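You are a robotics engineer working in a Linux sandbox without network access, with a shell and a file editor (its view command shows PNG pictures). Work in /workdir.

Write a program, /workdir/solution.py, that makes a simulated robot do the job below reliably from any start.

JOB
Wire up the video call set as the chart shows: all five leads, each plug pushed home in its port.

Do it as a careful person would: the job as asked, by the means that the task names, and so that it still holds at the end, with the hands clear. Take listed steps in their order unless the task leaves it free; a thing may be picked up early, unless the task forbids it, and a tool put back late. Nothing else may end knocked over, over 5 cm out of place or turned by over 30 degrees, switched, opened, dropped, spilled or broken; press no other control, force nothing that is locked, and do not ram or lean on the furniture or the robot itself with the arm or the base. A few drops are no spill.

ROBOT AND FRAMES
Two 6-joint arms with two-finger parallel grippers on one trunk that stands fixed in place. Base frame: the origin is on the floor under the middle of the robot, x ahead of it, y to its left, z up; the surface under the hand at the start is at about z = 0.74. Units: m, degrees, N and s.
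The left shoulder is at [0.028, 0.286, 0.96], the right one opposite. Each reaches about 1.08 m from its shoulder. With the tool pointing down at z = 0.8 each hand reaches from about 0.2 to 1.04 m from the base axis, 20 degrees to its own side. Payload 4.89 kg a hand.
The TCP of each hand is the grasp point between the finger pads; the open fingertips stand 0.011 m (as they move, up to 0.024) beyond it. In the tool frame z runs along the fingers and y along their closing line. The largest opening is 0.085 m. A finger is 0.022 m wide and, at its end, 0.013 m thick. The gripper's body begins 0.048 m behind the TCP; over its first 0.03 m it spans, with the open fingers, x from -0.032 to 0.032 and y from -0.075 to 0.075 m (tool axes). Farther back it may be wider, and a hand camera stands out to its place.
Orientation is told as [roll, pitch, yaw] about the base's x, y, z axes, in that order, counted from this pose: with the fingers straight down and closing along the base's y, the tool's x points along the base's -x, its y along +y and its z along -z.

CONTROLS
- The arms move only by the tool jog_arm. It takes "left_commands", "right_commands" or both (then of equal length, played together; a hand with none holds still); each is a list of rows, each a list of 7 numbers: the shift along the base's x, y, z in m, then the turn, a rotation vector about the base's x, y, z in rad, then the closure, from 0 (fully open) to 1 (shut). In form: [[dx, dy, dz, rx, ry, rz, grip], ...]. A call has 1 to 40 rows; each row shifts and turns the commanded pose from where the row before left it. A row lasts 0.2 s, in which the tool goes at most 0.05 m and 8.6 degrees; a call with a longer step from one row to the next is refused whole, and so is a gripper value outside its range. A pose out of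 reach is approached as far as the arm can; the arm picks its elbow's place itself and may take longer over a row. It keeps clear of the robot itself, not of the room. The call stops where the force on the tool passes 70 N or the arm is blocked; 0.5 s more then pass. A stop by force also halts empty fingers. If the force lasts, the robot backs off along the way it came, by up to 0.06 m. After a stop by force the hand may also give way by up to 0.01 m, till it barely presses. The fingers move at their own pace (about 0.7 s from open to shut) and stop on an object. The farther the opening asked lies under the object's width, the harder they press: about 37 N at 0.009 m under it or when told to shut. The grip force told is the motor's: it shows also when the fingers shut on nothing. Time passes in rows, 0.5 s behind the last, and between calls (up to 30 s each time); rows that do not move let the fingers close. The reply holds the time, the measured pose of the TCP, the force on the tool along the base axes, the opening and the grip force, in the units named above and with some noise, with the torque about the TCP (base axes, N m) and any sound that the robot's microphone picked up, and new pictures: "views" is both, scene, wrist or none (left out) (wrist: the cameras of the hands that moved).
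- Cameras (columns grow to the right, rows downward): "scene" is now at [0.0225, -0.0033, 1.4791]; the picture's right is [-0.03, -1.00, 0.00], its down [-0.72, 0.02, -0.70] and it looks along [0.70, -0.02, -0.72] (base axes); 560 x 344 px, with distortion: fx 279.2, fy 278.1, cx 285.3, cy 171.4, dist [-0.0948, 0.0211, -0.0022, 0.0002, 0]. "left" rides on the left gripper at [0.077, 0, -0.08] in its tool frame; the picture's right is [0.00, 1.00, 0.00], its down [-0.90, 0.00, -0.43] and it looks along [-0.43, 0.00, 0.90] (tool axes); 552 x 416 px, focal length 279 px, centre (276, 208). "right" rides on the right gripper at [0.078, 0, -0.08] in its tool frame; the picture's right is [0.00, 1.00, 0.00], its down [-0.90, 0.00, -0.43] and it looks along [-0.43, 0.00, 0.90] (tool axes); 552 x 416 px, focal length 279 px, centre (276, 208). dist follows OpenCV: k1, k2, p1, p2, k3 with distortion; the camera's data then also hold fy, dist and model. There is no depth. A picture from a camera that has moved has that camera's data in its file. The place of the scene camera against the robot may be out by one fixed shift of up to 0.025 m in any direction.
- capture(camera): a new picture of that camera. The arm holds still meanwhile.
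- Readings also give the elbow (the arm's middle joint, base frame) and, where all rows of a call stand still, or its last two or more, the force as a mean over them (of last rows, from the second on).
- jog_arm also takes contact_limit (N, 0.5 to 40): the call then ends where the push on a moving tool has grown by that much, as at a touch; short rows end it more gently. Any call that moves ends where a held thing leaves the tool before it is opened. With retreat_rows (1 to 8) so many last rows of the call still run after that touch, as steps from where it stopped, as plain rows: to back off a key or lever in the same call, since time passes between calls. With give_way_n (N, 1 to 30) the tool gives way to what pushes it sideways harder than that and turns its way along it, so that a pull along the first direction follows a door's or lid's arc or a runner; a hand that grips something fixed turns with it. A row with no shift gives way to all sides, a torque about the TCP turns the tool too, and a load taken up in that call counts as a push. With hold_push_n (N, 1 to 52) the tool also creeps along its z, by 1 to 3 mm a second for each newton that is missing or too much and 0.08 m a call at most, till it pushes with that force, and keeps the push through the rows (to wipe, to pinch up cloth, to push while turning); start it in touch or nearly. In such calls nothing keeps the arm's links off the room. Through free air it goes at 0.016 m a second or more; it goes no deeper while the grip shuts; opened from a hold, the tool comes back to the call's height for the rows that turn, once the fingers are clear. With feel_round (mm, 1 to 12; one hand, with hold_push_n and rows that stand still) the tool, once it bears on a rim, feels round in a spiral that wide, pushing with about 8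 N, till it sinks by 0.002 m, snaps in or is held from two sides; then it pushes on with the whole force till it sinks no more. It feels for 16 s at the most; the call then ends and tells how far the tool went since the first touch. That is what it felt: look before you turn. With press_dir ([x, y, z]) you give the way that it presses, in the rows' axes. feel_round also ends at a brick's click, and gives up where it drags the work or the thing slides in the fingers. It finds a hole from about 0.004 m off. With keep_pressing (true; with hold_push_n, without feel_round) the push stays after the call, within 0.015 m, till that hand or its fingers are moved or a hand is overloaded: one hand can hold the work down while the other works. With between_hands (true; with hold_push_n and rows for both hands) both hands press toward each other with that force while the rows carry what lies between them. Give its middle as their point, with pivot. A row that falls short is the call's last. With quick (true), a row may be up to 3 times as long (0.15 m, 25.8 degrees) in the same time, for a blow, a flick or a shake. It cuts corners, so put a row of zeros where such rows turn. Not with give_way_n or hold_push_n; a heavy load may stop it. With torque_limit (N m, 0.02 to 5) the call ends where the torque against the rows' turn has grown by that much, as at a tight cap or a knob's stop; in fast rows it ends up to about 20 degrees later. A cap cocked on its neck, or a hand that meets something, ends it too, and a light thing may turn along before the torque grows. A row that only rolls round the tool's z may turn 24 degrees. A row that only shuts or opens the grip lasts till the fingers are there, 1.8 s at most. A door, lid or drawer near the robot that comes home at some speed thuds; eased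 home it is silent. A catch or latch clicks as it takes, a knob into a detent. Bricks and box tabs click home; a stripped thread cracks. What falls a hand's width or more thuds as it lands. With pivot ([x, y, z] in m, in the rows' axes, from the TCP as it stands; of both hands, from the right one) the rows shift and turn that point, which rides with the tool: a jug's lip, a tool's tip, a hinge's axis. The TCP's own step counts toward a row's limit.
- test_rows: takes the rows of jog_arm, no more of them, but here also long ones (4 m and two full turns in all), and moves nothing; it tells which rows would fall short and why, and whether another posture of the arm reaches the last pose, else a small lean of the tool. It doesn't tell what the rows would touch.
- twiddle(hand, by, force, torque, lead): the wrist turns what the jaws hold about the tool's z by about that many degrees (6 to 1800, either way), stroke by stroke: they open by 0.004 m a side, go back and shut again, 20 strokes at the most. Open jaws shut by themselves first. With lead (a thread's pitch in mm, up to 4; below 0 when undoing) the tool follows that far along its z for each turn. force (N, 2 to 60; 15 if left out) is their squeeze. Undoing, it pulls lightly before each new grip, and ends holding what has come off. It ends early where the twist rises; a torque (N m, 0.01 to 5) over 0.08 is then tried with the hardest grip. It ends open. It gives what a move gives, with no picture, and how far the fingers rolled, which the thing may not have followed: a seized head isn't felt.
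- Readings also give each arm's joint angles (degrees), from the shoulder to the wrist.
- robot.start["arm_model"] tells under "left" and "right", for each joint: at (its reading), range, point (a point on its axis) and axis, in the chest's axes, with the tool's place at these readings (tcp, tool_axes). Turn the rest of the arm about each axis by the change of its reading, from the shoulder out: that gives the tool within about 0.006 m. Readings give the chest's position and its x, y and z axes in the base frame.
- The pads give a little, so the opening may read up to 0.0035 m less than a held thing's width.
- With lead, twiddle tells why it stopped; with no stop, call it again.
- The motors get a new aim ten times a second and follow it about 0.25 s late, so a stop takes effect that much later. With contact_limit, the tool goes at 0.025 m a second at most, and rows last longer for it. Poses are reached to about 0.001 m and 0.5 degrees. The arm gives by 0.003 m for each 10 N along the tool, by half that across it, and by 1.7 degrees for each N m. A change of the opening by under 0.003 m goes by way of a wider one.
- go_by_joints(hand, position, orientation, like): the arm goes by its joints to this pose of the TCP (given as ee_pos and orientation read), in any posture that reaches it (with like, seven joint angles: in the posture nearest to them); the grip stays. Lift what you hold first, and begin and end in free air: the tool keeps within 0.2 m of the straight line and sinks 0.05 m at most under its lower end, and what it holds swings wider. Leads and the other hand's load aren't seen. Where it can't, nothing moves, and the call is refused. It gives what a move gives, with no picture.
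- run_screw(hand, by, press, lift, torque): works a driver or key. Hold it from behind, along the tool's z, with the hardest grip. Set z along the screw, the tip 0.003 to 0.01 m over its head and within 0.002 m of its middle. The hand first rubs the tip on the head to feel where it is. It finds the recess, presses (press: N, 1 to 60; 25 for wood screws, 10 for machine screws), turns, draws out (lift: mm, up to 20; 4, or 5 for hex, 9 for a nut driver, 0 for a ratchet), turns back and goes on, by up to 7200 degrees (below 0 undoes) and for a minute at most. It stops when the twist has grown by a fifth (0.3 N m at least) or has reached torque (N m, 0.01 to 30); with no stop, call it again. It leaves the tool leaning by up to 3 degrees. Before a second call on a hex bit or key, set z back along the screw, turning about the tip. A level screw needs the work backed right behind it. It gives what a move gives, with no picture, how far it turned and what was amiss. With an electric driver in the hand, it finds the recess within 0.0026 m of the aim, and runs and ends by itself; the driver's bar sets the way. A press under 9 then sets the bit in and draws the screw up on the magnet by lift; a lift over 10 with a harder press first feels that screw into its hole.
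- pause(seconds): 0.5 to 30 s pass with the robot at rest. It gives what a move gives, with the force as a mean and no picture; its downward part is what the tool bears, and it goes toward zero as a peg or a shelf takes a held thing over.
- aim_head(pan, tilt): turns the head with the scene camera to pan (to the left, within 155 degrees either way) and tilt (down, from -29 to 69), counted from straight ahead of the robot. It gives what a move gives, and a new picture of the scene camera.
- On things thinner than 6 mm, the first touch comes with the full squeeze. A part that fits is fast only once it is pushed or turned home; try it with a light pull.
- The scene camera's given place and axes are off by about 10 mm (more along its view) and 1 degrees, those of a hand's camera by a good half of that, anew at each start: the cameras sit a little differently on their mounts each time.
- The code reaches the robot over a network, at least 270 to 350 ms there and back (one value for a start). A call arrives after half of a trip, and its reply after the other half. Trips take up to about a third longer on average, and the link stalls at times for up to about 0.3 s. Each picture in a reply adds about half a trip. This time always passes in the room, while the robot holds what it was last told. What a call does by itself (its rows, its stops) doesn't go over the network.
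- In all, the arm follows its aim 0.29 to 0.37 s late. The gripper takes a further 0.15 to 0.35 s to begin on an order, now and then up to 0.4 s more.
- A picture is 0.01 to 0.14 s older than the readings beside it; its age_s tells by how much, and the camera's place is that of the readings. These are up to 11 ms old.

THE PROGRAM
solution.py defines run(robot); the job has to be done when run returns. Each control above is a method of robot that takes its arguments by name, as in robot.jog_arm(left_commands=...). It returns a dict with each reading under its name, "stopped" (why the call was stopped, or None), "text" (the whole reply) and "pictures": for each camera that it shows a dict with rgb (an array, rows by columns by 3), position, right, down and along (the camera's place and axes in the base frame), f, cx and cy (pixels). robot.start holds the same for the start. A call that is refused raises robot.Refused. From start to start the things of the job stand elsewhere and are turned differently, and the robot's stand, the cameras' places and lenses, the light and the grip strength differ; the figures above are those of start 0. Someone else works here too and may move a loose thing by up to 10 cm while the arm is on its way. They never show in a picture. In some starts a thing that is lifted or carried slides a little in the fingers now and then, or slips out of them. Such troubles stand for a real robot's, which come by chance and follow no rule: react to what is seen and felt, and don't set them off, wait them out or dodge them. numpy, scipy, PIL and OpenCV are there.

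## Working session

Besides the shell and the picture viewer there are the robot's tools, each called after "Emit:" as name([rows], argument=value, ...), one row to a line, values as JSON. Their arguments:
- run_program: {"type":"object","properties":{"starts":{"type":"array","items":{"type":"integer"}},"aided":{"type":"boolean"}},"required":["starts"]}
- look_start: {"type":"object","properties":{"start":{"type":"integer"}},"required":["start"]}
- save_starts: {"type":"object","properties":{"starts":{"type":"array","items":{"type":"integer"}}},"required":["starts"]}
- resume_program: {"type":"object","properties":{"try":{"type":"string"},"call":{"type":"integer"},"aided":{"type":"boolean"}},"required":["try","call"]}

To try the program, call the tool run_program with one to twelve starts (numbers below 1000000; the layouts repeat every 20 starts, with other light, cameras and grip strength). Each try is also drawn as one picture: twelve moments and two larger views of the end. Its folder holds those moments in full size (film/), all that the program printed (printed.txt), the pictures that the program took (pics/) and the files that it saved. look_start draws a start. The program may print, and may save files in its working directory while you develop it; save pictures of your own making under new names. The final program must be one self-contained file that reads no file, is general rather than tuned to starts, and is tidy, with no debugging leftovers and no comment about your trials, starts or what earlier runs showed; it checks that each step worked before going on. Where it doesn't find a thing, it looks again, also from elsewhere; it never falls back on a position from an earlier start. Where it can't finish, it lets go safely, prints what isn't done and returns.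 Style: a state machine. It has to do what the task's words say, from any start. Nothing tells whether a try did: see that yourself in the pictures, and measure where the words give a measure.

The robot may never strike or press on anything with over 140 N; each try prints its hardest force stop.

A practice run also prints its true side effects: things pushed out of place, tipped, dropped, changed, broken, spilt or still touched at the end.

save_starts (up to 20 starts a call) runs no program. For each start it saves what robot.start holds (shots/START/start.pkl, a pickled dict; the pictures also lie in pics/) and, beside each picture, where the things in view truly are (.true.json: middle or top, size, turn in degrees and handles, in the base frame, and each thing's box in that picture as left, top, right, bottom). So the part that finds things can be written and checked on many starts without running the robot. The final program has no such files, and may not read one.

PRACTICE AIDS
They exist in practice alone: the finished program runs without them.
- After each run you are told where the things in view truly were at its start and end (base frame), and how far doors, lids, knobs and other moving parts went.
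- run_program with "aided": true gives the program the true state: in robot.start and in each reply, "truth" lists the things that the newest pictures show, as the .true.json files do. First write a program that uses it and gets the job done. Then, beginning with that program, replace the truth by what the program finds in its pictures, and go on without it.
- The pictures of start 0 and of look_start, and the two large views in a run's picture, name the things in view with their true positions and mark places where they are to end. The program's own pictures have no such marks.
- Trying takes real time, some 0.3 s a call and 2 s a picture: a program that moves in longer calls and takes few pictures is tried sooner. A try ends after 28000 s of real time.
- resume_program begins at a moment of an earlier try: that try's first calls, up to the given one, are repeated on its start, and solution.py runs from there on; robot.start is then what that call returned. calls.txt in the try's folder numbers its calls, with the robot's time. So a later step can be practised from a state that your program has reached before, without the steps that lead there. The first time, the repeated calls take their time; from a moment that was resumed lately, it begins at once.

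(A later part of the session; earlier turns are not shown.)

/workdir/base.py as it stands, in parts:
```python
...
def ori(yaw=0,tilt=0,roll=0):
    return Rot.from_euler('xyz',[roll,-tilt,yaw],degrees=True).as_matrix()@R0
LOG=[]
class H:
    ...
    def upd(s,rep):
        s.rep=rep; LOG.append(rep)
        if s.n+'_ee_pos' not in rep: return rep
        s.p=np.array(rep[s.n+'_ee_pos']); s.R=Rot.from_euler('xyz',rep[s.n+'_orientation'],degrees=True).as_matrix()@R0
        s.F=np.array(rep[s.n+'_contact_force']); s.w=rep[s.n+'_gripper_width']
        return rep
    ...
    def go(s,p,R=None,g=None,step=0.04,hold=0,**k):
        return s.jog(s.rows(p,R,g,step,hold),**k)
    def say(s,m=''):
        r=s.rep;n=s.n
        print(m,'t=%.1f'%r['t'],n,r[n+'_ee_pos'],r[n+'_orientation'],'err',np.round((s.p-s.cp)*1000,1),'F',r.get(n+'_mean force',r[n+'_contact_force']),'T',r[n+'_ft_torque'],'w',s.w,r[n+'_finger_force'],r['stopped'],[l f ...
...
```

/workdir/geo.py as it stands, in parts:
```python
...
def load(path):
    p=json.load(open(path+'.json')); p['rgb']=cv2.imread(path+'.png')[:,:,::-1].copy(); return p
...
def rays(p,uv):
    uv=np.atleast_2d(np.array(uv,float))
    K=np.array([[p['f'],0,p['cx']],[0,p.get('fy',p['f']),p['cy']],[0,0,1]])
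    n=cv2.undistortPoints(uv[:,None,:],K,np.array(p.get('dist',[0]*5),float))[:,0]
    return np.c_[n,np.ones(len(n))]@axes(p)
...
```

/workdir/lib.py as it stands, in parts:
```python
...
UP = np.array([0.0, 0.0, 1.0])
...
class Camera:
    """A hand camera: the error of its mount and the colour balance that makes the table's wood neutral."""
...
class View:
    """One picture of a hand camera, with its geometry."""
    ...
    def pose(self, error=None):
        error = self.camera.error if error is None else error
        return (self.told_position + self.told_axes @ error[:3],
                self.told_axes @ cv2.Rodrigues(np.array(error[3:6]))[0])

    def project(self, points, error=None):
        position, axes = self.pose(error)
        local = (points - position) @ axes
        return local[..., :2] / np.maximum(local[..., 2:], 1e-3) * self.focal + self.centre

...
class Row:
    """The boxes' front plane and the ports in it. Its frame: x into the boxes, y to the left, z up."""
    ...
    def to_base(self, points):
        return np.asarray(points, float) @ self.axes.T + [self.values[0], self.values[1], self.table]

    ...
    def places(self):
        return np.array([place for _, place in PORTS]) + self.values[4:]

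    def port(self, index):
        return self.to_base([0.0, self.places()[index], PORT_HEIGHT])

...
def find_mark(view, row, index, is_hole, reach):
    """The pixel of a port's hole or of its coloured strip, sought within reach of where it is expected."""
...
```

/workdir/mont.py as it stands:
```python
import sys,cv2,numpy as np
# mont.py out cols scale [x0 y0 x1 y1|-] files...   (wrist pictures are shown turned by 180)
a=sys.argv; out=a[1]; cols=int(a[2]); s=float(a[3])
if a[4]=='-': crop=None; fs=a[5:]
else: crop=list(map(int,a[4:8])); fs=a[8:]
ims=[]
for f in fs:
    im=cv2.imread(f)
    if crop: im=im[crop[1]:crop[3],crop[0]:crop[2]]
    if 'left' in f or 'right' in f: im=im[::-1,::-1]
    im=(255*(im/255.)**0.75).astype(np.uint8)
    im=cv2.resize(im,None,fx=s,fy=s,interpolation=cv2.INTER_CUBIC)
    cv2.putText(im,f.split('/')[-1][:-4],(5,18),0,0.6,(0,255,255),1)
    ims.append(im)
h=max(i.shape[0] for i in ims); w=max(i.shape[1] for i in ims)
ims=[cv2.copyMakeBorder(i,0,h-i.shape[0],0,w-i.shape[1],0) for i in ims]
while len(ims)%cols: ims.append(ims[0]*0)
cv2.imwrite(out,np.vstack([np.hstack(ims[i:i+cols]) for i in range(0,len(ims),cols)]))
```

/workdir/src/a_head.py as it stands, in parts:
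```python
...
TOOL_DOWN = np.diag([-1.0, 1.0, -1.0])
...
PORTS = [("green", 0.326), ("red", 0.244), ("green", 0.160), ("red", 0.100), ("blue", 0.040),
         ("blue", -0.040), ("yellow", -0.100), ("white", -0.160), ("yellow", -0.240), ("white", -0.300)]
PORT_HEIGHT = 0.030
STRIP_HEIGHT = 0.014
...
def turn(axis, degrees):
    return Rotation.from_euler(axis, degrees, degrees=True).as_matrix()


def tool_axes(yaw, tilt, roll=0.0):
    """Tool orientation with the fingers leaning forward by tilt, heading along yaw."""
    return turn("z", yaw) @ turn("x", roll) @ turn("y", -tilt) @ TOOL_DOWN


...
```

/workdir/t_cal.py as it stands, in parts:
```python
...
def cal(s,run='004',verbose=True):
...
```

```bash
cd /workdir; cat > t2.py <<'E'
from t_cal import *
import re
for s in (0,11,8):
    log=pickle.load(open(f'runs/004_start{s}/log.pkl','rb'))[3:]
    txt=open(f'runs/004_start{s}/printed.txt').read()
    errs=[np.array(list(map(float,m.split()))) for m in re.findall(r'err \[(.*?)\]',txt)]
    spec=[(0,5),(30,20),(0,20),(-30,20),(0,40),(0,20),(0,20)]
    for k,c in enumerate(('left','right')):
        A_=[];B_=[];C_=[]
        for n,r in enumerate(log):
            p=r['pictures'][c]; R=Rotation.from_euler('xyz',r[c+'_orientation'],degrees=True).as_matrix()@TOOL_DOWN
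            A=np.array([p['right'],p['down'],p['along']]).T
            cp=np.array(r[c+'_ee_pos'])-errs[2*n+k]/1000; cR=tool_axes(0.2+spec[n][0],spec[n][1])
            A_.append(np.r_[(p['position']-r[c+'_ee_pos'])@R*1000, Rotation.from_matrix(R.T@A).as_euler('xyz',degrees=True)])
            B_.append(np.r_[(p['position']-cp)@cR*1000, Rotation.from_matrix(cR.T@A).as_euler('xyz',degrees=True)])
            C_.append(np.r_[errs[2*n+k],np.degrees(Rotation.from_matrix(R@cR.T).as_rotvec())])
        print(s,c,'cam-read',np.mean(A_,0),np.std(A_,0),'cam-cmd',np.std(B_,0),'read-cmd',np.std(C_,0))
E
python3 t2.py
```

```text
0 left cam-read [ 78.25  -1.34 -80.51 -25.53  -0.08  89.99] [0.64 1.04 0.56 0.05 0.06 0.08] cam-cmd [0.59 0.97 0.51 0.08 0.16 0.07] read-cmd [0.86 0.53 0.27 0.14 0.07 0.1 ]
0 right cam-read [ 78.01   0.53 -79.38 -25.5   -0.04  89.98] [1.13 0.28 0.9  0.09 0.08 0.08] cam-cmd [0.85 0.38 0.97 0.06 0.11 0.15] read-cmd [0.95 0.23 0.74 0.1  0.14 0.2 ]
11 left cam-read [ 74.94   0.32 -78.98 -25.51   0.02  89.96] [0.51 1.17 0.63 0.07 0.07 0.07] cam-cmd [0.68 0.83 0.72 0.13 0.15 0.06] read-cmd [0.78 0.62 0.73 0.14 0.17 0.18]
11 right cam-read [ 77.41  -0.85 -79.37 -25.44  -0.02  90.  ] [1.01 0.47 0.44 0.05 0.05 0.06] cam-cmd [0.73 0.81 0.48 0.15 0.13 0.16] read-cmd [1.12 0.59 0.32 0.16 0.17 0.13]
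8 left cam-read [ 76.37  -2.23 -80.44 -25.47  -0.02  90.  ] [1.   1.   0.65 0.09 0.04 0.05] cam-cmd [0.92 0.76 1.31 0.12 0.2  0.13] read-cmd [0.46 0.91 1.06 0.22 0.12 0.11]
8 right cam-read [ 77.47   0.35 -79.74 -25.47   0.    90.03] [0.86 0.51 0.69 0.14 0.07 0.08] cam-cmd [1.02 1.11 0.77 0.1  0.13 0.11] read-cmd [0.44 1.03 0.76 0.19 0.17 0.1 ]
```

```bash
cd /workdir; cat > t2.py <<'E'
from t_cal import *
import re,os
for s in (0,11,8):
    log,cams,vs,row,g=cal(s,verbose=False)
    obs=[]
    for view,i,h,miss in g:
        P=row.to_base([0,row.places()[i],PORT_HEIGHT if h else STRIP_HEIGHT]); obs.append((vs.index(view),i,h,view.project(P)-miss))
    pickle.dump((obs,row.values,[cams[c].error for c in cams]),open(f'obs{s}.pkl','wb'))
E
OMP_NUM_THREADS=1 python3 t2.py; cat > t3.py <<'E'
from t_cal import *
import re
M=Rotation.from_euler('xyz',[-25.5,0,90],degrees=True).as_matrix(); m=np.array([0.0775,0,-0.08])
for s in (0,11,8):
    obs,rv,ce=pickle.load(open(f'obs{s}.pkl','rb'))
    obs=[o for o in obs if o[0]>=2]
    log=pickle.load(open(f'runs/004_start{s}/log.pkl','rb'))[3:]
    txt=open(f'runs/004_start{s}/printed.txt').read()
    errs=[np.array(list(map(float,q.split()))) for q in re.findall(r'err \[(.*?)\]',txt)]
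    spec=[(0,5),(30,20),(0,20),(-30,20),(0,40),(0,20),(0,20)]
    poses={'cam':[],'read':[],'cmd':[]}
    for n,r in enumerate(log):
        for k,c in enumerate(('left','right')):
            p=r['pictures'][c]; R=Rotation.from_euler('xyz',r[c+'_orientation'],degrees=True).as_matrix()@TOOL_DOWN
            A=Rotation.from_matrix(np.array([p['right'],p['down'],p['along']]).T).as_matrix()
            cp=np.array(r[c+'_ee_pos'])-errs[2*n+k]/1000; cR=tool_axes(0.2+spec[n][0],spec[n][1])
            poses['cam'].append((p['position'],A)); poses['read'].append((r[c+'_ee_pos']+R@m,R@M)); poses['cmd'].append((cp+cR@m,cR@M))
    vi=np.array([o[0]-2 for o in obs]); pi=np.array([o[1] for o in obs]); h=np.array([o[2] for o in obs]); px=np.array([o[3] for o in obs])
    pl=np.array([p for _,p in PORTS])
    for name,ps in poses.items():
      for extra in (0,1):
        O=np.array([p[0] for p in ps]); A=np.array([p[1] for p in ps])
        def res(v):
            P=np.c_[0*pi,pl[pi]+v[16:26][pi],np.where(h,0.03,0.014)]@turn('z',v[14]).T+[v[12],v[13],v[15]]
            e=v[:12].reshape(2,6)[vi%2]
            o=O[vi]+np.einsum('nij,nj->ni',A[vi],e[:,:3]); a=A[vi]@Rotation.from_rotvec(e[:,3:]).as_matrix()
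            l=np.einsum('ni,nij->nj',P-o,a); q=l[:,:2]/l[:,2:]
            q=q*(1+extra*(v[26:28][vi%2,None]+v[28:30][vi%2,None]*(q**2).sum(1,keepdims=True)))
            return np.r_[(q*278.7+[275.5,207.5]-px).ravel(),v[16:26]*300,v[26:30]*0.1]
        r=least_squares(res,np.r_[ce[0],ce[1],rv[:4],np.zeros(14)],x_scale=1e-3); v=r.x
        print(s,name,extra,'rms %.3f'%np.std(r.fun[:-14]),'row',v[12:16]*[1000,1000,1,1000],v[26:30]*100,v[:3]*1000,v[6:9]*1000)
E
python3 t3.py
```

```text
0 cam 0 rms 0.398 row [863.15 -68.9    0.19 739.67] [0. 0. 0. 0.] [-3.89 -8.68 -8.84] [-0.82  6.84 -3.97]
0 cam 1 rms 0.386 row [863.14 -68.89   0.19 739.36] [-0.7  -0.29  0.48  0.01] [-3.5  -8.78 -7.94] [-0.98  6.66 -3.29]
0 read 0 rms 0.664 row [864.34 -67.27  -0.16 740.72] [0. 0. 0. 0.] [-1.02 -6.84 -7.71] [ 2.93  8.1  -5.15]
0 read 1 rms 0.595 row [864.51 -67.23  -0.15 741.47] [-2.09  4.55 -0.49  1.33] [-3.16 -4.59 -3.66] [  1.96   7.96 -15.88]
0 cmd 0 rms 0.487 row [864.3  -66.94   0.25 739.24] [0. 0. 0. 0.] [-3.18 -7.3  -6.97] [-0.92  7.82 -4.32]
0 cmd 1 rms 0.456 row [864.29 -66.92   0.27 738.77] [ 1.33 -2.58  0.11  0.33] [-2.32 -8.57 -9.32] [-0.37  8.16  0.68]
11 cam 0 rms 0.395 row [ 666.16 -118.04   -0.27  741.06] [0. 0. 0. 0.] [-0.56  1.16 -5.  ] [ 3.78 -0.93 -2.09]
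11 cam 1 rms 0.392 row [ 666.18 -118.04   -0.27  741.  ] [-0.17  0.07 -0.04  0.27] [-0.72  1.24 -4.57] [ 3.45 -1.18 -2.46]
11 read 0 rms 0.719 row [ 664.31 -118.19   -0.07  739.14] [0. 0. 0. 0.] [-2.26 -0.01 -3.19] [ 2.22 -4.55  0.5 ]
11 read 1 rms 0.715 row [ 664.31 -118.2    -0.06  738.8 ] [-0.22 -0.69 -0.04  0.36] [-2.44 -0.13 -2.53] [ 2.19 -4.64  1.5 ]
11 cmd 0 rms 0.579 row [ 663.96 -117.11   -0.1   741.03] [0. 0. 0. 0.] [-2.26  0.77 -4.65] [ 2.53 -1.28 -0.96]
11 cmd 1 rms 0.542 row [ 663.92 -117.02   -0.1   741.1 ] [-2.47  0.62  0.18  0.13] [-3.39  2.24 -0.39] [ 1.88 -1.69 -2.31]
8 cam 0 rms 0.360 row [812.94 -68.89   0.36 735.58] [0. 0. 0. 0.] [-0.2  -2.4  21.92] [0.91 1.13 4.83]
8 cam 1 rms 0.335 row [812.92 -68.89   0.37 735.64] [ 0.52  0.45 -0.6   0.13] [-0.38 -2.25 21.84] [0.38 0.93 3.79]
8 read 0 rms 0.460 row [815.16 -67.78  -0.49 738.35] [0. 0. 0. 0.] [ 1.56  0.01 23.17] [3.44 3.   4.4 ]
8 read 1 rms 0.452 row [815.21 -67.81  -0.5  738.14] [-0.41  0.42  0.05  0.44] [ 1.33  0.15 23.95] [2.59 2.43 3.41]
8 cmd 0 rms 0.969 row [813.66 -63.96   0.83 741.  ] [0. 0. 0. 0.] [ 5.79  1.82 18.06] [1.48 5.47 0.87]
8 cmd 1 rms 0.955 row [813.83 -63.82   0.79 740.7 ] [-1.79 -0.75  0.51  0.34] [ 5.59  2.58 20.47] [1.97 5.4  2.02]
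```

```bash
cd /workdir; cat lib.py base.py > solution.py; cat >> solution.py <<'E'
def run(robot):
    L=H(robot,'left'); Rr=H(robot,'right')
    p=np.array([0.79,0.031,0.80]); out=[]
    L.go([0.7,0.031,0.9],ori(0,20))
    L.go(p,ori(0,20),hold=2,views='wrist'); out.append((p.copy(),L.rep))
    for d in [(0,0,0),(0,0,0),(0,.5,0),(0,.5,0),(0,.5,0),(0,-.5,0),(0,-.5,0),(0,-.5,0),(0,0,-.5),(0,0,-.5),(0,0,.5),(0,0,.5),(5,0,0),(-5,0,0),(0,2,0),(0,-2,0)]:
        p=p+np.array(d)*1e-3
        L.go(p,hold=1,views='wrist'); out.append((p.copy(),L.rep))
    for d in [(-50,0,0),(0,0,50),(0,50,0),(0,-50,0)]:
        L.go(p+np.array(d)*1e-3); L.go(p,hold=1,views='wrist'); out.append((p.copy(),L.rep))
    L.upd(robot.pause(seconds=5)); r=dict(L.rep); r['pictures']=robot.capture(camera='left')['pictures']; out.append((p.copy(),r))
    pickle.dump(out,open('log.pkl','wb'))
E
```

```text
(no output)
```

Emit:
run_program(starts=[0])

```text
start 0: the program ran to its end; ended at 52 s after 28 calls; force stops 0; side effects: none; picture: runs/005_start0/film.png
truly, at the start (base frame, m): green lead middle [0.584, 0.083, 0.742]; green plug middle [0.715, 0.106, 0.745], turned -93.0 degrees; green plug middle [0.713, 0.032, 0.745], turned -103.0 degrees; red lead middle [0.645, 0.259, 0.742]; red plug middle [0.774, 0.23, 0.745], turned -116.0 degrees; red plug middle [0.748, 0.176, 0.745], turned -116.0 degrees; blue lead middle [0.659, 0.049, 0.743]; blue plug middle [0.787, 0.072, 0.745], turned -89.0 degrees; blue plug middle [0.79, 0.012, 0.745], turned -95.0 degrees; yellow lead middle [0.574, -0.235, 0.743]; yellow plug middle [0.703, -0.19, 0.746], turned -84.0 degrees; yellow plug middle [0.705, -0.25, 0.746], turned -78.0 degrees; white lead middle [0.679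, -0.209, 0.742]; white plug middle [0.802, -0.165, 0.746], turned -84.0 degrees; white plug middle [0.812, -0.224, 0.746], turned -83.0 degrees; orange drive middle [0.61, -0.54, 0.748], turned -87.0 degrees
truly, at the end (base frame, m): green lead middle [0.584, 0.083, 0.742]; green plug middle [0.715, 0.106, 0.745], turned -93.0 degrees; green plug middle [0.713, 0.032, 0.745], turned -103.0 degrees; red lead middle [0.645, 0.259, 0.742]; red plug middle [0.774, 0.23, 0.745], turned -116.0 degrees; red plug middle [0.748, 0.176, 0.745], turned -116.0 degrees; blue lead middle [0.659, 0.049, 0.743]; blue plug middle [0.787, 0.072, 0.745], turned -89.0 degrees; blue plug middle [0.79, 0.012, 0.745], turned -95.0 degrees; yellow lead middle [0.574, -0.235, 0.743]; yellow plug middle [0.703, -0.19, 0.746], turned -84.0 degrees; yellow plug middle [0.705, -0.25, 0.746], turned -78.0 degrees; white lead middle [0.679, -0.209, 0.742]; white plug middle [0.802, -0.165, 0.746], turned -84.0 degrees; white plug middle [0.812, -0.224, 0.746], turned -83.0 degrees; wiring chart middle [1.057, -0.115, 0.883], turned -90.0 degrees
```

```bash
cd /workdir; cat > t4.py <<'E'
from lib import *
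import pickle,glob
np.set_printoptions(precision=2,suppress=True,linewidth=200,sign=' ',floatmode='fixed')
out=pickle.load(open(sorted(glob.glob('runs/*_start0/log.pkl'))[-1],'rb'))
cam=Camera(); cam.error=np.r_[-3e-3,-7.8e-3,-8e-3,np.radians([-.04,.5,-.17])]
row=Row(0.8632,-0.0688,0.2)
P=row.port(3); v0=None
for p,r in out:
    v=View(cam,r['pictures']['left'])
    px=np.mean([find_mark(v,row,3,h,0.003) for h in (True,False)],axis=0)
    Q=(P+row.to_base([0,row.places()[3],STRIP_HEIGHT]))/2
    R=Rotation.from_euler('xyz',r['left_orientation'],degrees=True).as_matrix()@TOOL_DOWN
    M=Rotation.from_euler('xyz',[-25.5,0,90],degrees=True).as_matrix(); m=np.array([0.078,-0.001,-0.0805])
    def pr(pos,RR):
        w=View(cam,r['pictures']['left']); w.told_position=pos+RR@m; w.told_axes=RR@M; return w.project(Q)
    k=np.linalg.norm(Q-v.pose()[0])/278.7*1000
    a=np.r_[px,px-pr(p,tool_axes(0,20)),px-pr(np.array(r['left_ee_pos']),R),px-v.project(Q)]*k
    if v0 is None: v0=a; p0=p
    d=(a-v0).reshape(4,2)
    print('cmd',(p-p0)*1000,'seen',d[0],'-cmd',d[1],'-read',d[2],'-cam',d[3],'read',(np.array(r['left_ee_pos'])-p)*1000,r['left_orientation'])
E
python3 t4.py
```

```text
cmd [ 0.00  0.00  0.00] seen [ 0.00  0.00] -cmd [ 0.00  0.00] -read [ 0.00  0.00] -cam [ 0.00  0.00] read [ 0.40  0.20 -0.40] [-0.3, -20.0, 0.2]
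cmd [ 0.00  0.00  0.00] seen [ 0.09 -0.04] -cmd [ 0.05 -0.08] -read [ 0.05 -0.03] -cam [ 0.06  0.05] read [ 0.30  0.20 -0.30] [-0.3, -20.0, 0.2]
cmd [ 0.00  0.00  0.00] seen [ 0.07 -0.04] -cmd [ 0.03 -0.08] -read [ 0.03 -0.03] -cam [ 0.04  0.05] read [ 0.30  0.20 -0.30] [-0.3, -20.0, 0.2]
cmd [ 0.00  0.50  0.00] seen [ 0.11 -0.05] -cmd [ 0.59 -0.10] -read [ 0.07 -0.04] -cam [ 0.08  0.04] read [ 0.30 -0.30 -0.30] [-0.3, -20.0, 0.2]
cmd [ 0.00  1.00  0.00] seen [ 0.09 -0.04] -cmd [ 1.11 -0.09] -read [ 0.05 -0.04] -cam [ 0.06  0.04] read [ 0.30 -0.80 -0.30] [-0.3, -20.0, 0.2]
cmd [ 0.00  1.50  0.00] seen [-0.80 -0.02] -cmd [ 0.68 -0.11] -read [ 1.21  0.18] -cam [ 0.53 -1.25] read [ 1.20  0.70 -0.50] [-0.3, -20.0, 0.2]
cmd [ 0.00  1.00  0.00] seen [-0.81  0.01] -cmd [ 0.15 -0.09] -read [ 1.20  0.15] -cam [ 0.52 -1.22] read [ 1.10  1.20 -0.50] [-0.3, -20.0, 0.2]
cmd [ 0.00  0.50  0.00] seen [ 0.88  1.38] -cmd [ 0.55  0.44] -read [ 0.56  1.15] -cam [-0.36 -1.70] read [ 0.20  0.20  0.40] [-0.3, -20.0, 0.2]
cmd [ 0.00  0.00  0.00] seen [ 0.76  1.27] -cmd [-0.01  0.43] -read [ 0.53  1.15] -cam [-0.40 -1.66] read [ 0.20  0.70  0.40] [-0.3, -20.0, 0.2]
cmd [ 0.00  0.00 -0.50] seen [ 0.77  1.29] -cmd [-0.00 -0.06] -read [ 0.54  1.17] -cam [-0.39 -1.64] read [ 0.20  0.70  0.90] [-0.3, -20.0, 0.2]
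cmd [ 0.00  0.00 -1.00] seen [ 1.71  2.12] -cmd [ 0.69  0.01] -read [ 0.60  0.43] -cam [-0.10 -1.04] read [ 0.00  0.10  0.20] [-0.3, -20.0, 0.2]
cmd [ 0.00  0.00 -0.50] seen [ 1.66  2.09] -cmd [ 0.65  0.49] -read [ 0.67  0.40] -cam [-0.13 -1.07] read [ 0.00  0.20 -0.30] [-0.3, -20.0, 0.2]
cmd [ 0.00  0.00  0.00] seen [ 2.49  1.88] -cmd [ 0.67 -0.11] -read [ 1.55  1.13] -cam [ 1.01 -1.58] read [-0.40  1.00  1.20] [-0.3, -20.0, 0.2]
cmd [ 5.00  0.00  0.00] seen [-0.88 -4.51] -cmd [ 0.86 -0.11] -read [-1.06 -0.26] -cam [-0.24 -0.72] read [ 0.30 -1.60 -0.50] [-0.3, -20.0, 0.2]
cmd [ 0.00  0.00  0.00] seen [ 3.17  2.66] -cmd [ 0.65 -0.10] -read [-0.20 -0.66] -cam [-0.93 -0.92] read [ 0.10 -0.60 -0.80] [-0.3, -20.0, 0.2]
cmd [ 0.00  2.00  0.00] seen [-0.16  1.34] -cmd [ 0.62 -0.13] -read [-0.32  0.71] -cam [ 0.34 -1.39] read [-0.20 -0.70  0.70] [-0.3, -20.0, 0.2]
cmd [ 0.00  0.00  0.00] seen [ 0.86 -0.46] -cmd [ 0.72 -0.60] -read [-0.77  0.13] -cam [ 1.37 -1.17] read [ 1.10 -1.20  0.00] [-0.3, -20.0, 0.2]
cmd [ 0.00  0.00  0.00] seen [ 1.73  0.79] -cmd [ 1.25  0.27] -read [ 0.50  1.55] -cam [ 0.80 -0.70] read [ 1.30 -0.50  0.60] [-0.3, -19.9, 0.2]
cmd [ 0.00  0.00  0.00] seen [ 3.84  3.25] -cmd [ 1.29  0.46] -read [ 0.65 -0.37] -cam [ 1.84 -1.79] read [ 0.10 -0.40 -0.90] [-0.3, -19.9, 0.2]
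cmd [ 0.00  0.00  0.00] seen [ 1.96 -0.21] -cmd [ 1.29 -0.95] -read [ 0.57 -0.34] -cam [ 0.95 -0.32] read [ 0.10 -0.60  0.50] [-0.2, -19.9, 0.2]
cmd [ 0.00  0.00  0.00] seen [ 2.68  2.11] -cmd [ 0.60 -0.17] -read [ 0.61  0.70] -cam [ 0.74 -1.53] read [ 0.20  0.20  0.70] [-0.3, -19.9, 0.2]
cmd [ 0.00  0.00  0.00] seen [ 2.68  2.13] -cmd [ 0.64 -0.11] -read [ 0.54  0.65] -cam [ 0.66 -1.65] read [ 0.20  0.10  0.60] [-0.3, -19.9, 0.2]
```

```bash
cd /workdir; P=runs/004_start0/pics; ls $P | tr '\n' ' '; python3 mont.py v/a.png 3 1.1 - $P/00[1-9]_left.png; cp runs/004_start0/film/06*.png v/b.png; python3 -c "
import cv2; print(cv2.imread('v/b.png').shape, cv2.imread('runs/004_start0/film.png').shape)"
```

```text
000_left.json 000_left.png 000_right.json 000_right.png 000_scene.json 000_scene.png 001_left.json 001_left.png 001_right.json 001_right.png 002_left.json 002_left.png 002_right.json 002_right.png 004_left.json 004_left.png 004_right.json 004_right.png 005_left.json 005_left.png 005_right.json 005_right.png 007_left.json 007_left.png 007_right.json 007_right.png 008_left.json 008_left.png 008_right.json 008_right.png 010_left.json 010_left.png 010_right.json 010_right.png 011_left.json 011_left.png 011_right.json 011_right.png (400, 640, 3) (1000, 1280, 3)
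```

View /workdir/v/a.png

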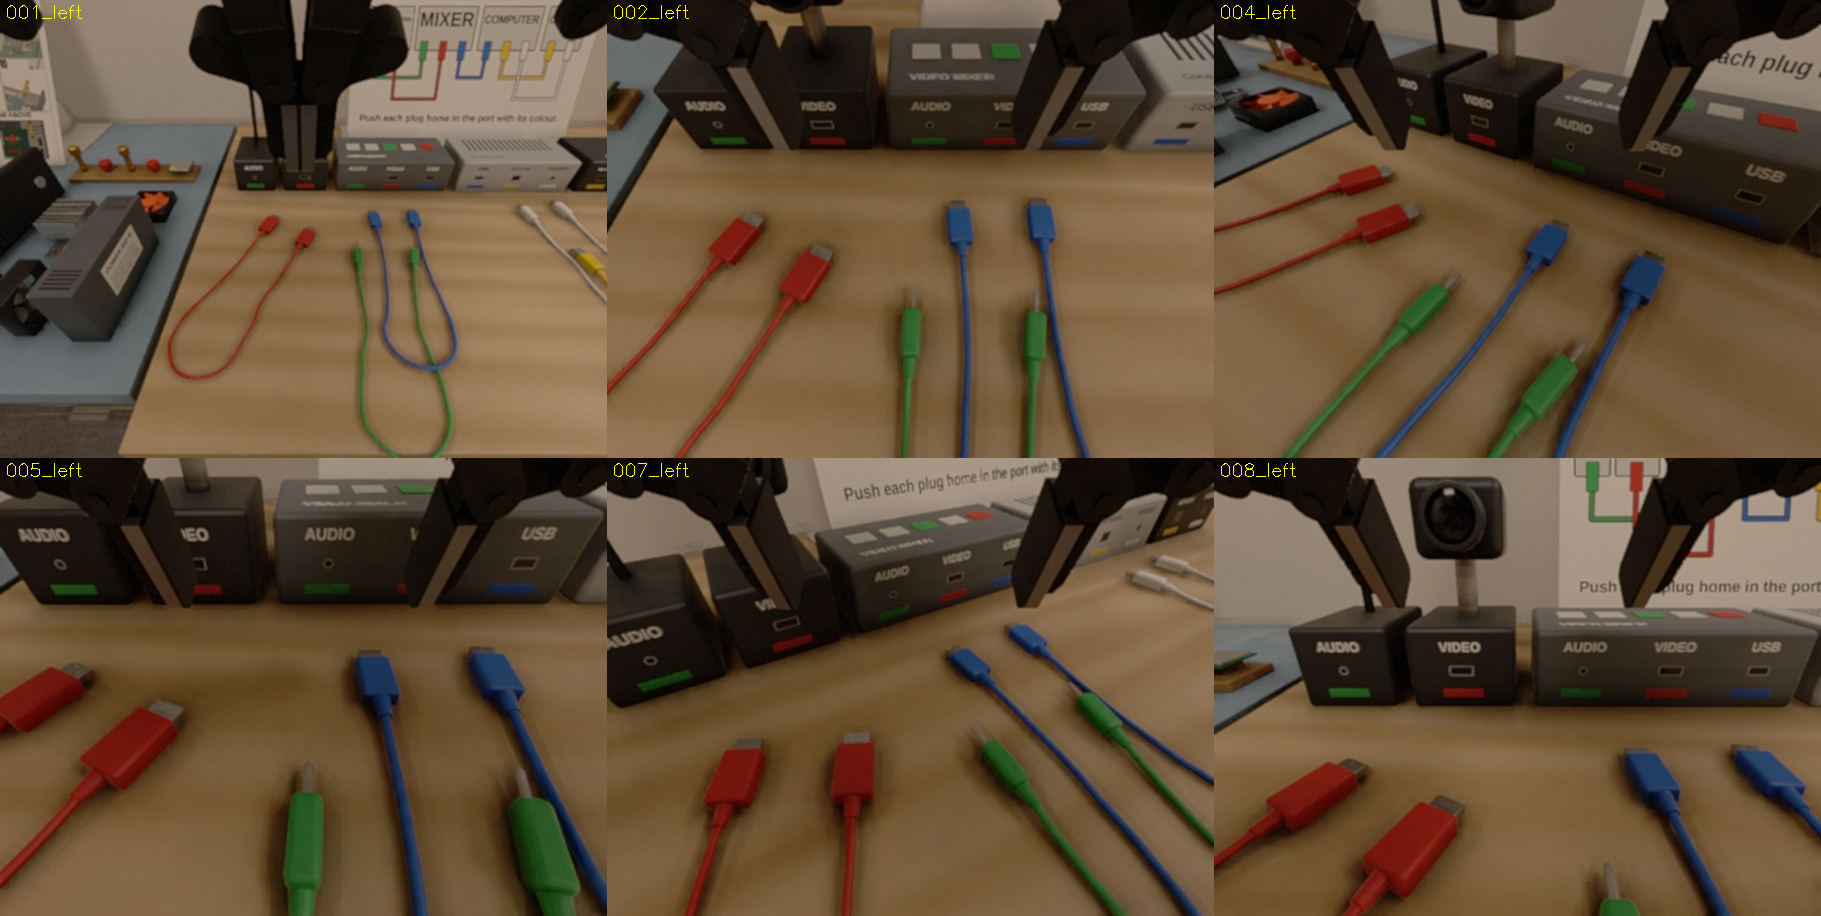

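View /workdir/v/b.png

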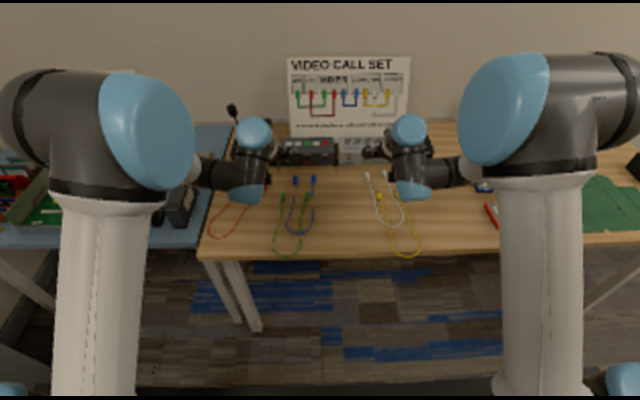

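```bash
cd /workdir; cat > t5.py <<'E'
from lib import *
import pickle,json,geo
np.set_printoptions(precision=4,suppress=True,linewidth=200)
obs,rv,ce=pickle.load(open('obs0.pkl','rb'))
log=pickle.load(open('runs/004_start0/log.pkl','rb'))[2:]
cams={'left':Camera(),'right':Camera()}; cams['left'].error=ce[0]; cams['right'].error=ce[1]
V=lambda n,c:View(cams[c],log[n]['pictures'][c])
v=V(5,'left'); o,A=v.pose(); r=A@np.r_[(np.array([335,363])-v.centre)/v.focal,1]; print('lens',o+r*(0.1755-o[1])/r[1]-[0.863,0,0.74])
p=geo.load('shots/9/pics/000_scene')
for uv in [(110+(1143-910)/2.6,20+187/2.6),(110+(1167-910)/2.6,20+272/2.6),(110+(1163-910)/2.6,20+317/2.6)]:
    r=geo.rays(p,uv)[0]; o=np.array(p['position']); y=geo.onz(p,(110+(1163-910)/2.6,20+317/2.6),0.754)[0]
    print('mic',o+r*(y[1]-o[1])/r[1]-[y[0],0,0.74])
rows=[]
for name,c,yaw,n,cam,h in [('red',(0.748,0.176),-26,4,'left',.011),('green',(0.715,0.106),-3,1,'left',.011),('blue',(0.787,0.072),1,1,'left',.0095),('yellow',(0.703,-0.19),6,1,'right',.013),('white',(0.812,-0.224),7,1,'right',.012)]:
    v=V(n,cam); pair=[]
    for z in (h,h/2):
        a,b=np.meshgrid(np.arange(-0.045,0.035,1e-4),np.arange(0.014,-0.014,-1e-4))
        G=np.stack([a,b,0*a],-1)@turn('z',yaw).T+[c[0],c[1],0.74+z]
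        px=v.project(G).astype(np.float32)
        im=cv2.remap(np.clip(v.rgb*1.3,0,255).astype(np.uint8),px[...,0],px[...,1],cv2.INTER_CUBIC)[:,:,::-1].copy()
        for k in range(-40,36,5):
            cv2.line(im,((k+45)*10,0),((k+45)*10,15),(0,0,0),1); cv2.putText(im,str(k),((k+45)*10-8,30),0,0.45,(0,0,0),1)
        for k in range(-10,11,5): cv2.line(im,(0,140-k*10),(15,140-k*10),(0,0,0),1)
        pair.append(im)
    print(name,(v.pose()[0]-[c[0],c[1],0.74])@turn('z',yaw))
    rows.append(np.hstack(pair))
cv2.imwrite('v/a.png',np.vstack(rows))
E
python3 t5.py
```

```text
lens [0.0081 0.1755 0.1262]
mic [0.0498 0.3194 0.2008]
mic [0.0604 0.3194 0.0487]
mic [0.     0.3194 0.014 ]
red [-0.0877 -0.0283  0.1501]
green [-0.0438 -0.0055  0.1964]
blue [-0.1155  0.0328  0.1964]
yellow [-0.018  -0.0447  0.1985]
white [-0.1228  0.0026  0.1985]
```

View /workdir/v/a.png

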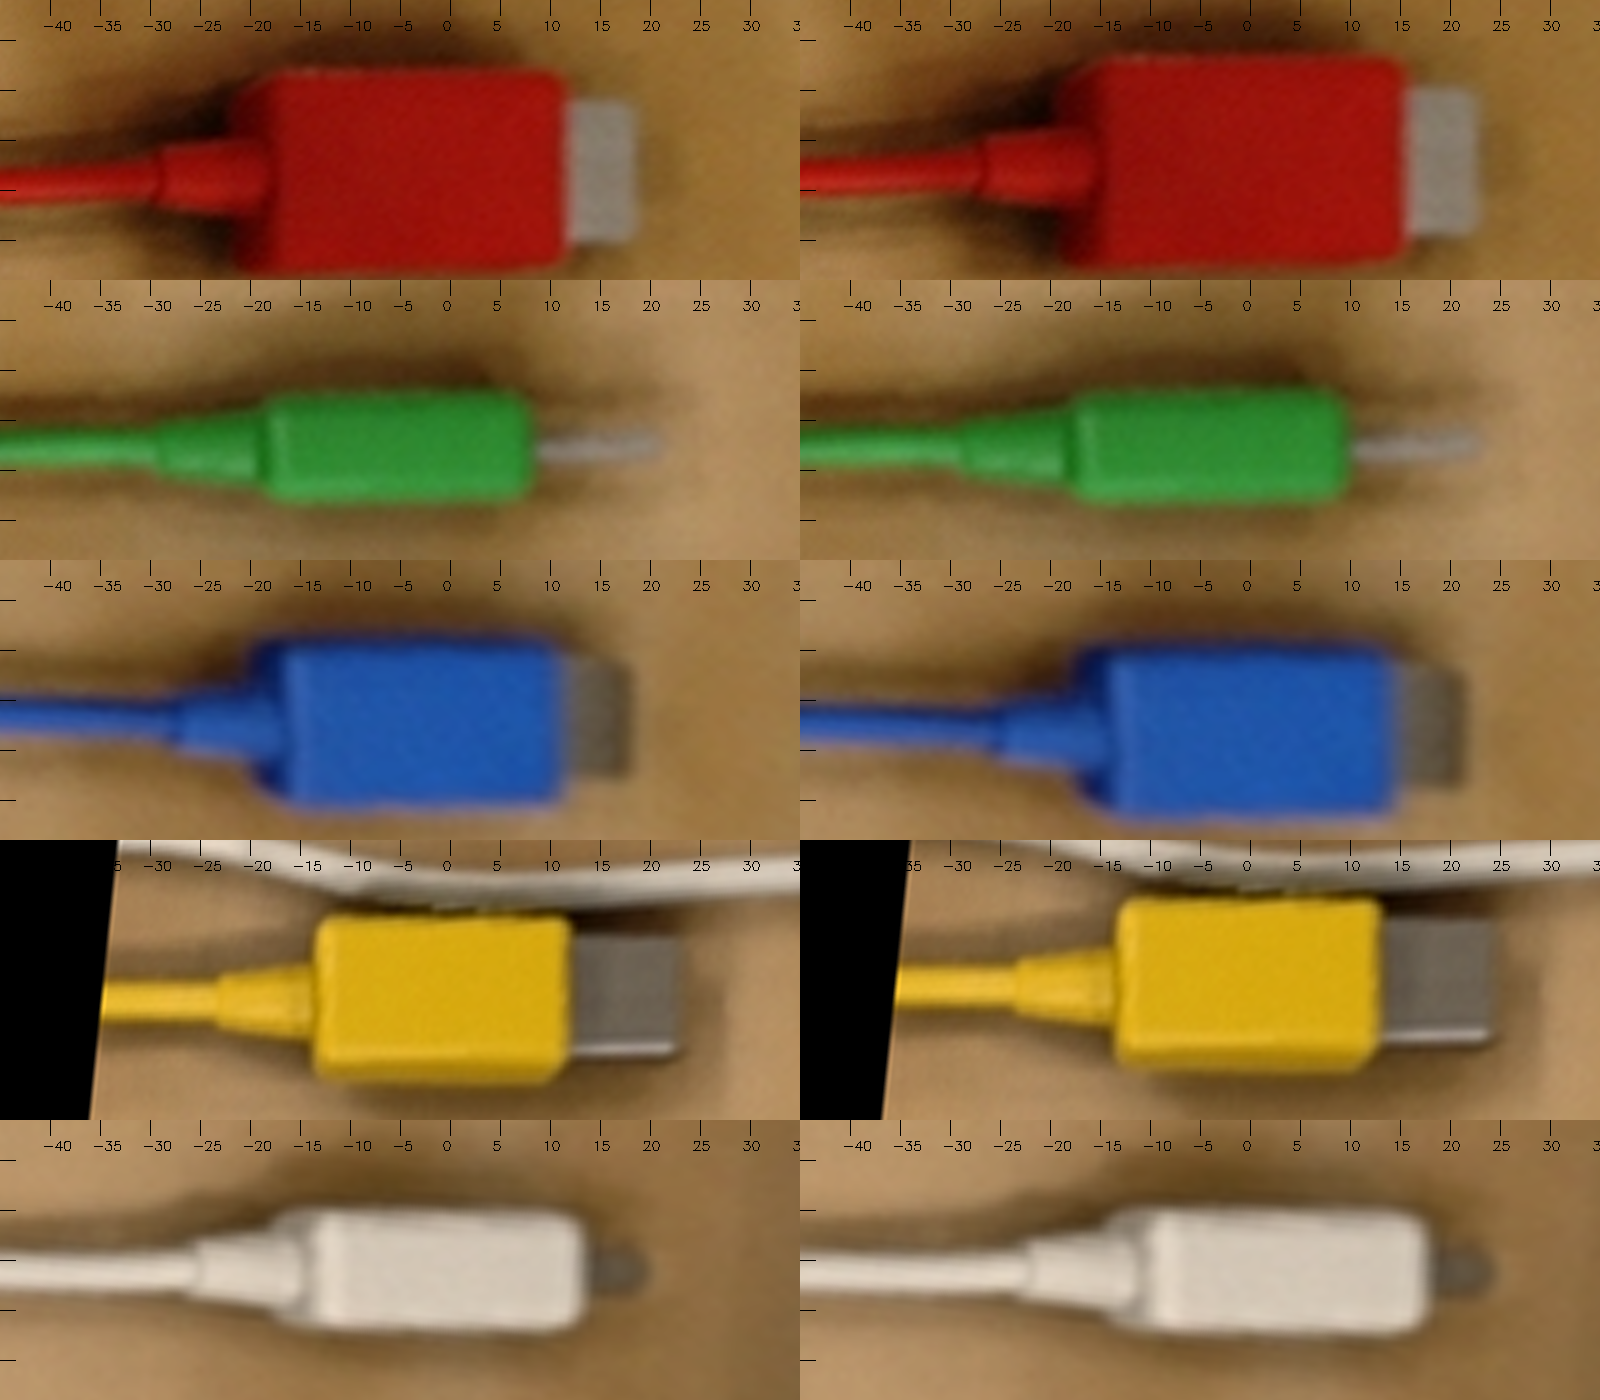

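```bash
cd /workdir; cat >> base.py <<'E'
import builtins
_f=open('dbg.txt','w')
def print(*a): builtins.print(*a,file=_f,flush=True)
E
cat lib.py base.py > solution.py; cat >> solution.py <<'E'
def run(robot):
    L=H(robot,'left'); G=lambda w:1-w/0.085
    tilt=15
    def tcp(tip,yaw): return np.array(tip)-tool_axes(yaw,tilt)[:,2]*0.0235
    c=np.array([0.748,0.176,0.74]); yaw=-26; a=turn('z',yaw)[:,0]
    tip=c-a*0.0015+UP*0.00285
    L.go(tcp(tip+UP*0.05,yaw),tool_axes(yaw,tilt),g=G(0.034),hold=2,views='wrist'); L.say('above')
    L.go(tcp(tip+UP*0.004,yaw),hold=2,views='wrist'); L.say('low')
    L.go(tcp(tip-UP*0.004,yaw),step=0.001,contact_limit=3); L.say('touch'); print('expected',tcp(tip,yaw))
    L.upd(robot.pause(seconds=0.5)); L.say('pause')
    L.go(tcp(tip+UP*0.0008,yaw),hold=2); L.say('up')
    L.go(L.cp,g=1,hold=3,views='wrist'); L.say('shut')
    L.go(L.cp+UP*0.03,hold=2,views='wrist'); L.say('lift')
    port=np.array([0.8635,0.0312,0.77])
    off=np.array([-0.017,0,-0.00525+0.00285+0.0008])
    home=tcp(port+off,0)
    L.go(home+[-0.03,0,0.01],tool_axes(0,tilt),step=0.02,hold=2,views='wrist'); L.say('near')
    L.go(home+[-0.013,0,0],hold=2,views='wrist'); L.say('pre'); print('home',home)
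    for k in range(8):
        L.go(home+[-0.011+0.002*k,0,0],hold=2,step=0.001); L.say('in %d'%k)
        if L.F[0]<-16: break
    L.go(L.cp,hold=2,views='wrist'); L.say('end')
    for k in range(10):
        L.go(L.cp+[-0.002,0,0],hold=2,step=0.001); L.say('out %d'%k)
    L.go(home+[-0.013,0,0],hold=2,views='wrist'); L.say('pre')
    pickle.dump(LOG,open('log.pkl','wb'))
E
```

```text
(no output)
```

Emit:
run_program(starts=[0])

```text
start 0: the program ran to its end; ended at 61 s after 29 calls; force stops 0; side effects: none; picture: runs/006_start0/film.png
truly, at the start (base frame, m): green lead middle [0.584, 0.083, 0.742]; green plug middle [0.715, 0.106, 0.745], turned -93.0 degrees; green plug middle [0.713, 0.032, 0.745], turned -103.0 degrees; red lead middle [0.645, 0.259, 0.742]; red plug middle [0.774, 0.23, 0.745], turned -116.0 degrees; red plug middle [0.748, 0.176, 0.745], turned -116.0 degrees; blue lead middle [0.659, 0.049, 0.743]; blue plug middle [0.787, 0.072, 0.745], turned -89.0 degrees; blue plug middle [0.79, 0.012, 0.745], turned -95.0 degrees; yellow lead middle [0.574, -0.235, 0.743]; yellow plug middle [0.703, -0.19, 0.746], turned -84.0 degrees; yellow plug middle [0.705, -0.25, 0.746], turned -78.0 degrees; white lead middle [0.679, -0.209, 0.742]; white plug middle [0.802, -0.165, 0.746], turned -84.0 degrees; white plug middle [0.812, -0.224, 0.746], turned -83.0 degrees; orange drive middle [0.61, -0.54, 0.748], turned -87.0 degrees
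truly, at the end (base frame, m): green lead middle [0.584, 0.083, 0.742]; green plug middle [0.715, 0.106, 0.745], turned -93.0 degrees; green plug middle [0.713, 0.032, 0.745], turned -103.0 degrees; red lead middle [0.645, 0.259, 0.742]; red plug middle [0.774, 0.23, 0.745], turned -116.0 degrees; red plug middle [0.748, 0.176, 0.745], turned -117.0 degrees; blue lead middle [0.659, 0.049, 0.743]; blue plug middle [0.787, 0.072, 0.745], turned -89.0 degrees; blue plug middle [0.79, 0.012, 0.745], turned -95.0 degrees; yellow lead middle [0.574, -0.235, 0.743]; yellow plug middle [0.703, -0.19, 0.746], turned -84.0 degrees; yellow plug middle [0.705, -0.25, 0.746], turned -78.0 degrees; white lead middle [0.679, -0.209, 0.742]; white plug middle [0.802, -0.165, 0.746], turned -84.0 degrees; white plug middle [0.812, -0.224, 0.746], turned -83.0 degrees; wiring chart middle [1.057, -0.115, 0.883], turned -90.0 degrees
```

```bash
cd /workdir; D=$(ls -d runs/*_start0 | tail -1); cat $D/dbg.txt; python3 mont.py v/a.png 4 2 166 166 386 376 $(ls $D/pics/*_left.png | tail -n +2)
```

```text
above t=2.9 left [0.7415, 0.1796, 0.8135] [-0.1, -15.0, -26.2] err [ 0.3  0.3 -2. ] F [0.93, -0.33, -0.2] T [0.01, -0.01, 0.0] w 0.0341 0.0 None []
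low t=5.0 left [0.7418, 0.1796, 0.7686] [-0.1, -15.1, -26.2] err [ 0.6  0.3 -0.9] F [0.44, -0.19, -0.13] T [0.02, 0.01, -0.04] w 0.0341 0.0 None []
touch t=7.7 left [0.7411, 0.1792, 0.7647] [0.0, -15.0, -26.2] err [0. 0. 0.] F [-0.4, -0.7, 0.7] T [0.01, 0.0, 0.03] w 0.0341 0.0 stopped in row 8 (left hand): the force on the tool changed by as much as was asked; the commanded pose now lies on the row's line, as far along as the tool got ["stopped in row 8 (left hand): the force on the tool changed by as much as was asked; the commanded pose now lies on the row's line, as far along as the tool got"]
expected [0.74118512 0.17932384 0.76554926]
pause t=9.1 left [0.7411, 0.1792, 0.7647] [-0.1, -15.0, -26.2] err [0. 0. 0.] F [0.1, 0.2, 0.1] T [-0.03, 0.01, -0.01] w 0.0341 0.0 None []
up t=10.8 left [0.7407, 0.1787, 0.7662] [-0.1, -15.1, -26.2] err [-0.5 -0.6 -0.1] F [-0.29, -0.03, 0.0] T [-0.02, -0.02, -0.01] w 0.0341 0.1 None []
shut t=13.4 left [0.7407, 0.1787, 0.7662] [-0.1, -15.0, -26.2] err [-0.5 -0.6 -0.1] F [0.18, 0.05, 0.26] T [0.05, 0.0, -0.02] w 0.02 36.8 None []
lift t=15.2 left [0.741, 0.1796, 0.7967] [-0.1, -15.0, -26.2] err [-0.2  0.3  0.4] F [0.1, 0.04, 0.05] T [0.02, 0.01, -0.01] w 0.0003 28.3 None []
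near t=16.5 left [0.7414, 0.1791, 0.7966] [-0.1, -14.9, -26.1] err [0. 0. 0.] F [-0.5, 0.5, -0.5] T [-0.04, -0.03, -0.02] w 0.0003 28.5 stopped in row 1 (left hand): the held thing left the tool; the commanded pose is now the measured one ['stopped in row 1 (left hand): the held thing left the tool; the commanded pose is now the measured one']
pre t=19.2 left [0.8283, 0.0319, 0.7916] [0.0, -14.9, -26.1] err [0.9 0.7 0.5] F [0.8, -0.49, 0.04] T [0.01, -0.01, -0.02] w 0.0003 28.3 None []
home [0.84041775 0.0312     0.79109926]
in 0 t=21.4 left [0.8304, 0.0319, 0.7909] [0.0, -15.0, -26.0] err [ 1.   0.7 -0.2] F [-0.05, -0.17, 0.12] T [0.0, 0.02, -0.03] w 0.0003 27.7 None []
in 1 t=23.5 left [0.8323, 0.0316, 0.7913] [0.0, -15.0, -26.0] err [0.9 0.4 0.2] F [0.19, 0.32, 0.18] T [-0.02, 0.0, -0.02] w 0.0003 28.5 None []
in 2 t=25.6 left [0.834, 0.0308, 0.7914] [0.0, -15.0, -26.0] err [ 0.6 -0.4  0.3] F [0.04, -0.2, 0.21] T [0.03, -0.04, 0.01] w 0.0003 28.7 None []
in 3 t=27.8 left [0.8348, 0.0318, 0.791] [0.0, -15.0, -26.0] err [-0.6  0.6 -0.1] F [-0.5, -0.09, 0.0] T [0.01, -0.02, 0.0] w 0.0003 28.6 None []
in 4 t=29.8 left [0.8379, 0.0294, 0.7914] [0.0, -15.0, -26.0] err [ 0.5 -1.8  0.3] F [-0.18, -0.09, -0.07] T [0.0, 0.03, -0.01] w 0.0003 28.3 None []
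in 5 t=31.9 left [0.8399, 0.0325, 0.7903] [0.0, -15.0, -26.0] err [ 0.5  1.3 -0.8] F [0.17, 0.0, -0.27] T [0.02, 0.0, 0.02] w 0.0003 27.9 None []
in 6 t=34.0 left [0.8422, 0.033, 0.7905] [0.0, -15.0, -26.0] err [ 0.8  1.8 -0.6] F [-0.03, -0.02, -0.13] T [0.04, 0.01, -0.01] w 0.0003 28.0 None []
in 7 t=36.1 left [0.8442, 0.0315, 0.7924] [0.0, -15.0, -26.0] err [0.8 0.3 1.3] F [0.17, -0.06, -0.03] T [-0.02, 0.0, 0.01] w 0.0003 28.3 None []
end t=37.8 left [0.8441, 0.0315, 0.7924] [0.0, -15.0, -26.0] err [0.7 0.3 1.3] F [0.32, -0.02, 0.08] T [-0.01, 0.0, 0.0] w 0.0003 28.4 None []
out 0 t=40.0 left [0.8418, 0.0318, 0.7911] [0.0, -15.0, -26.0] err [0.4 0.6 0. ] F [-0.07, 0.07, 0.06] T [0.04, -0.02, -0.03] w 0.0003 28.5 None []
out 1 t=42.2 left [0.8395, 0.0321, 0.7898] [0.0, -15.0, -26.0] err [ 0.1  0.9 -1.3] F [-0.1, -0.2, 0.05] T [-0.01, 0.02, 0.01] w 0.0003 28.4 None []
out 2 t=44.3 left [0.8382, 0.0318, 0.7904] [0.0, -15.0, -26.0] err [ 0.8  0.6 -0.7] F [0.13, 0.08, 0.12] T [0.02, 0.01, 0.0] w 0.0003 28.8 None []
out 3 t=46.4 left [0.8353, 0.0313, 0.7899] [0.0, -15.0, -26.0] err [-0.1  0.1 -1.2] F [-0.09, 0.11, 0.28] T [-0.04, 0.01, 0.01] w 0.0003 28.7 None []
out 4 t=48.5 left [0.8338, 0.0315, 0.7915] [0.0, -15.0, -26.0] err [0.4 0.3 0.4] F [0.08, 0.0, -0.02] T [-0.02, 0.0, -0.01] w 0.0003 28.8 None []
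out 5 t=50.5 left [0.832, 0.0323, 0.7919] [0.0, -15.0, -26.0] err [0.6 1.1 0.8] F [-0.08, 0.0, 0.13] T [0.03, 0.0, -0.03] w 0.0003 28.8 None []
out 6 t=52.7 left [0.8297, 0.03, 0.7909] [0.0, -15.0, -26.0] err [ 0.3 -1.2 -0.2] F [-0.24, 0.23, -0.15] T [-0.03, 0.02, 0.01] w 0.0003 28.3 None []
out 7 t=54.8 left [0.8274, 0.0318, 0.7914] [0.0, -15.0, -26.0] err [-0.   0.6  0.3] F [0.14, -0.04, -0.13] T [-0.01, -0.01, -0.02] w 0.0003 27.9 None []
out 8 t=56.8 left [0.8265, 0.0314, 0.7921] [0.0, -15.0, -26.0] err [1.1 0.2 1. ] F [-0.2, -0.03, -0.24] T [-0.02, -0.01, 0.01] w 0.0003 28.3 None []
out 9 t=58.9 left [0.8236, 0.0309, 0.7914] [0.0, -15.0, -26.0] err [ 0.2 -0.3  0.3] F [0.02, -0.34, 0.13] T [0.01, 0.0, 0.02] w 0.0003 28.1 None []
pre t=60.6 left [0.8274, 0.0314, 0.7911] [0.0, -15.0, -26.0] err [-0.   0.2  0. ] F [0.05, 0.01, 0.17] T [0.02, 0.0, 0.01] w 0.0003 28.6 None []
```

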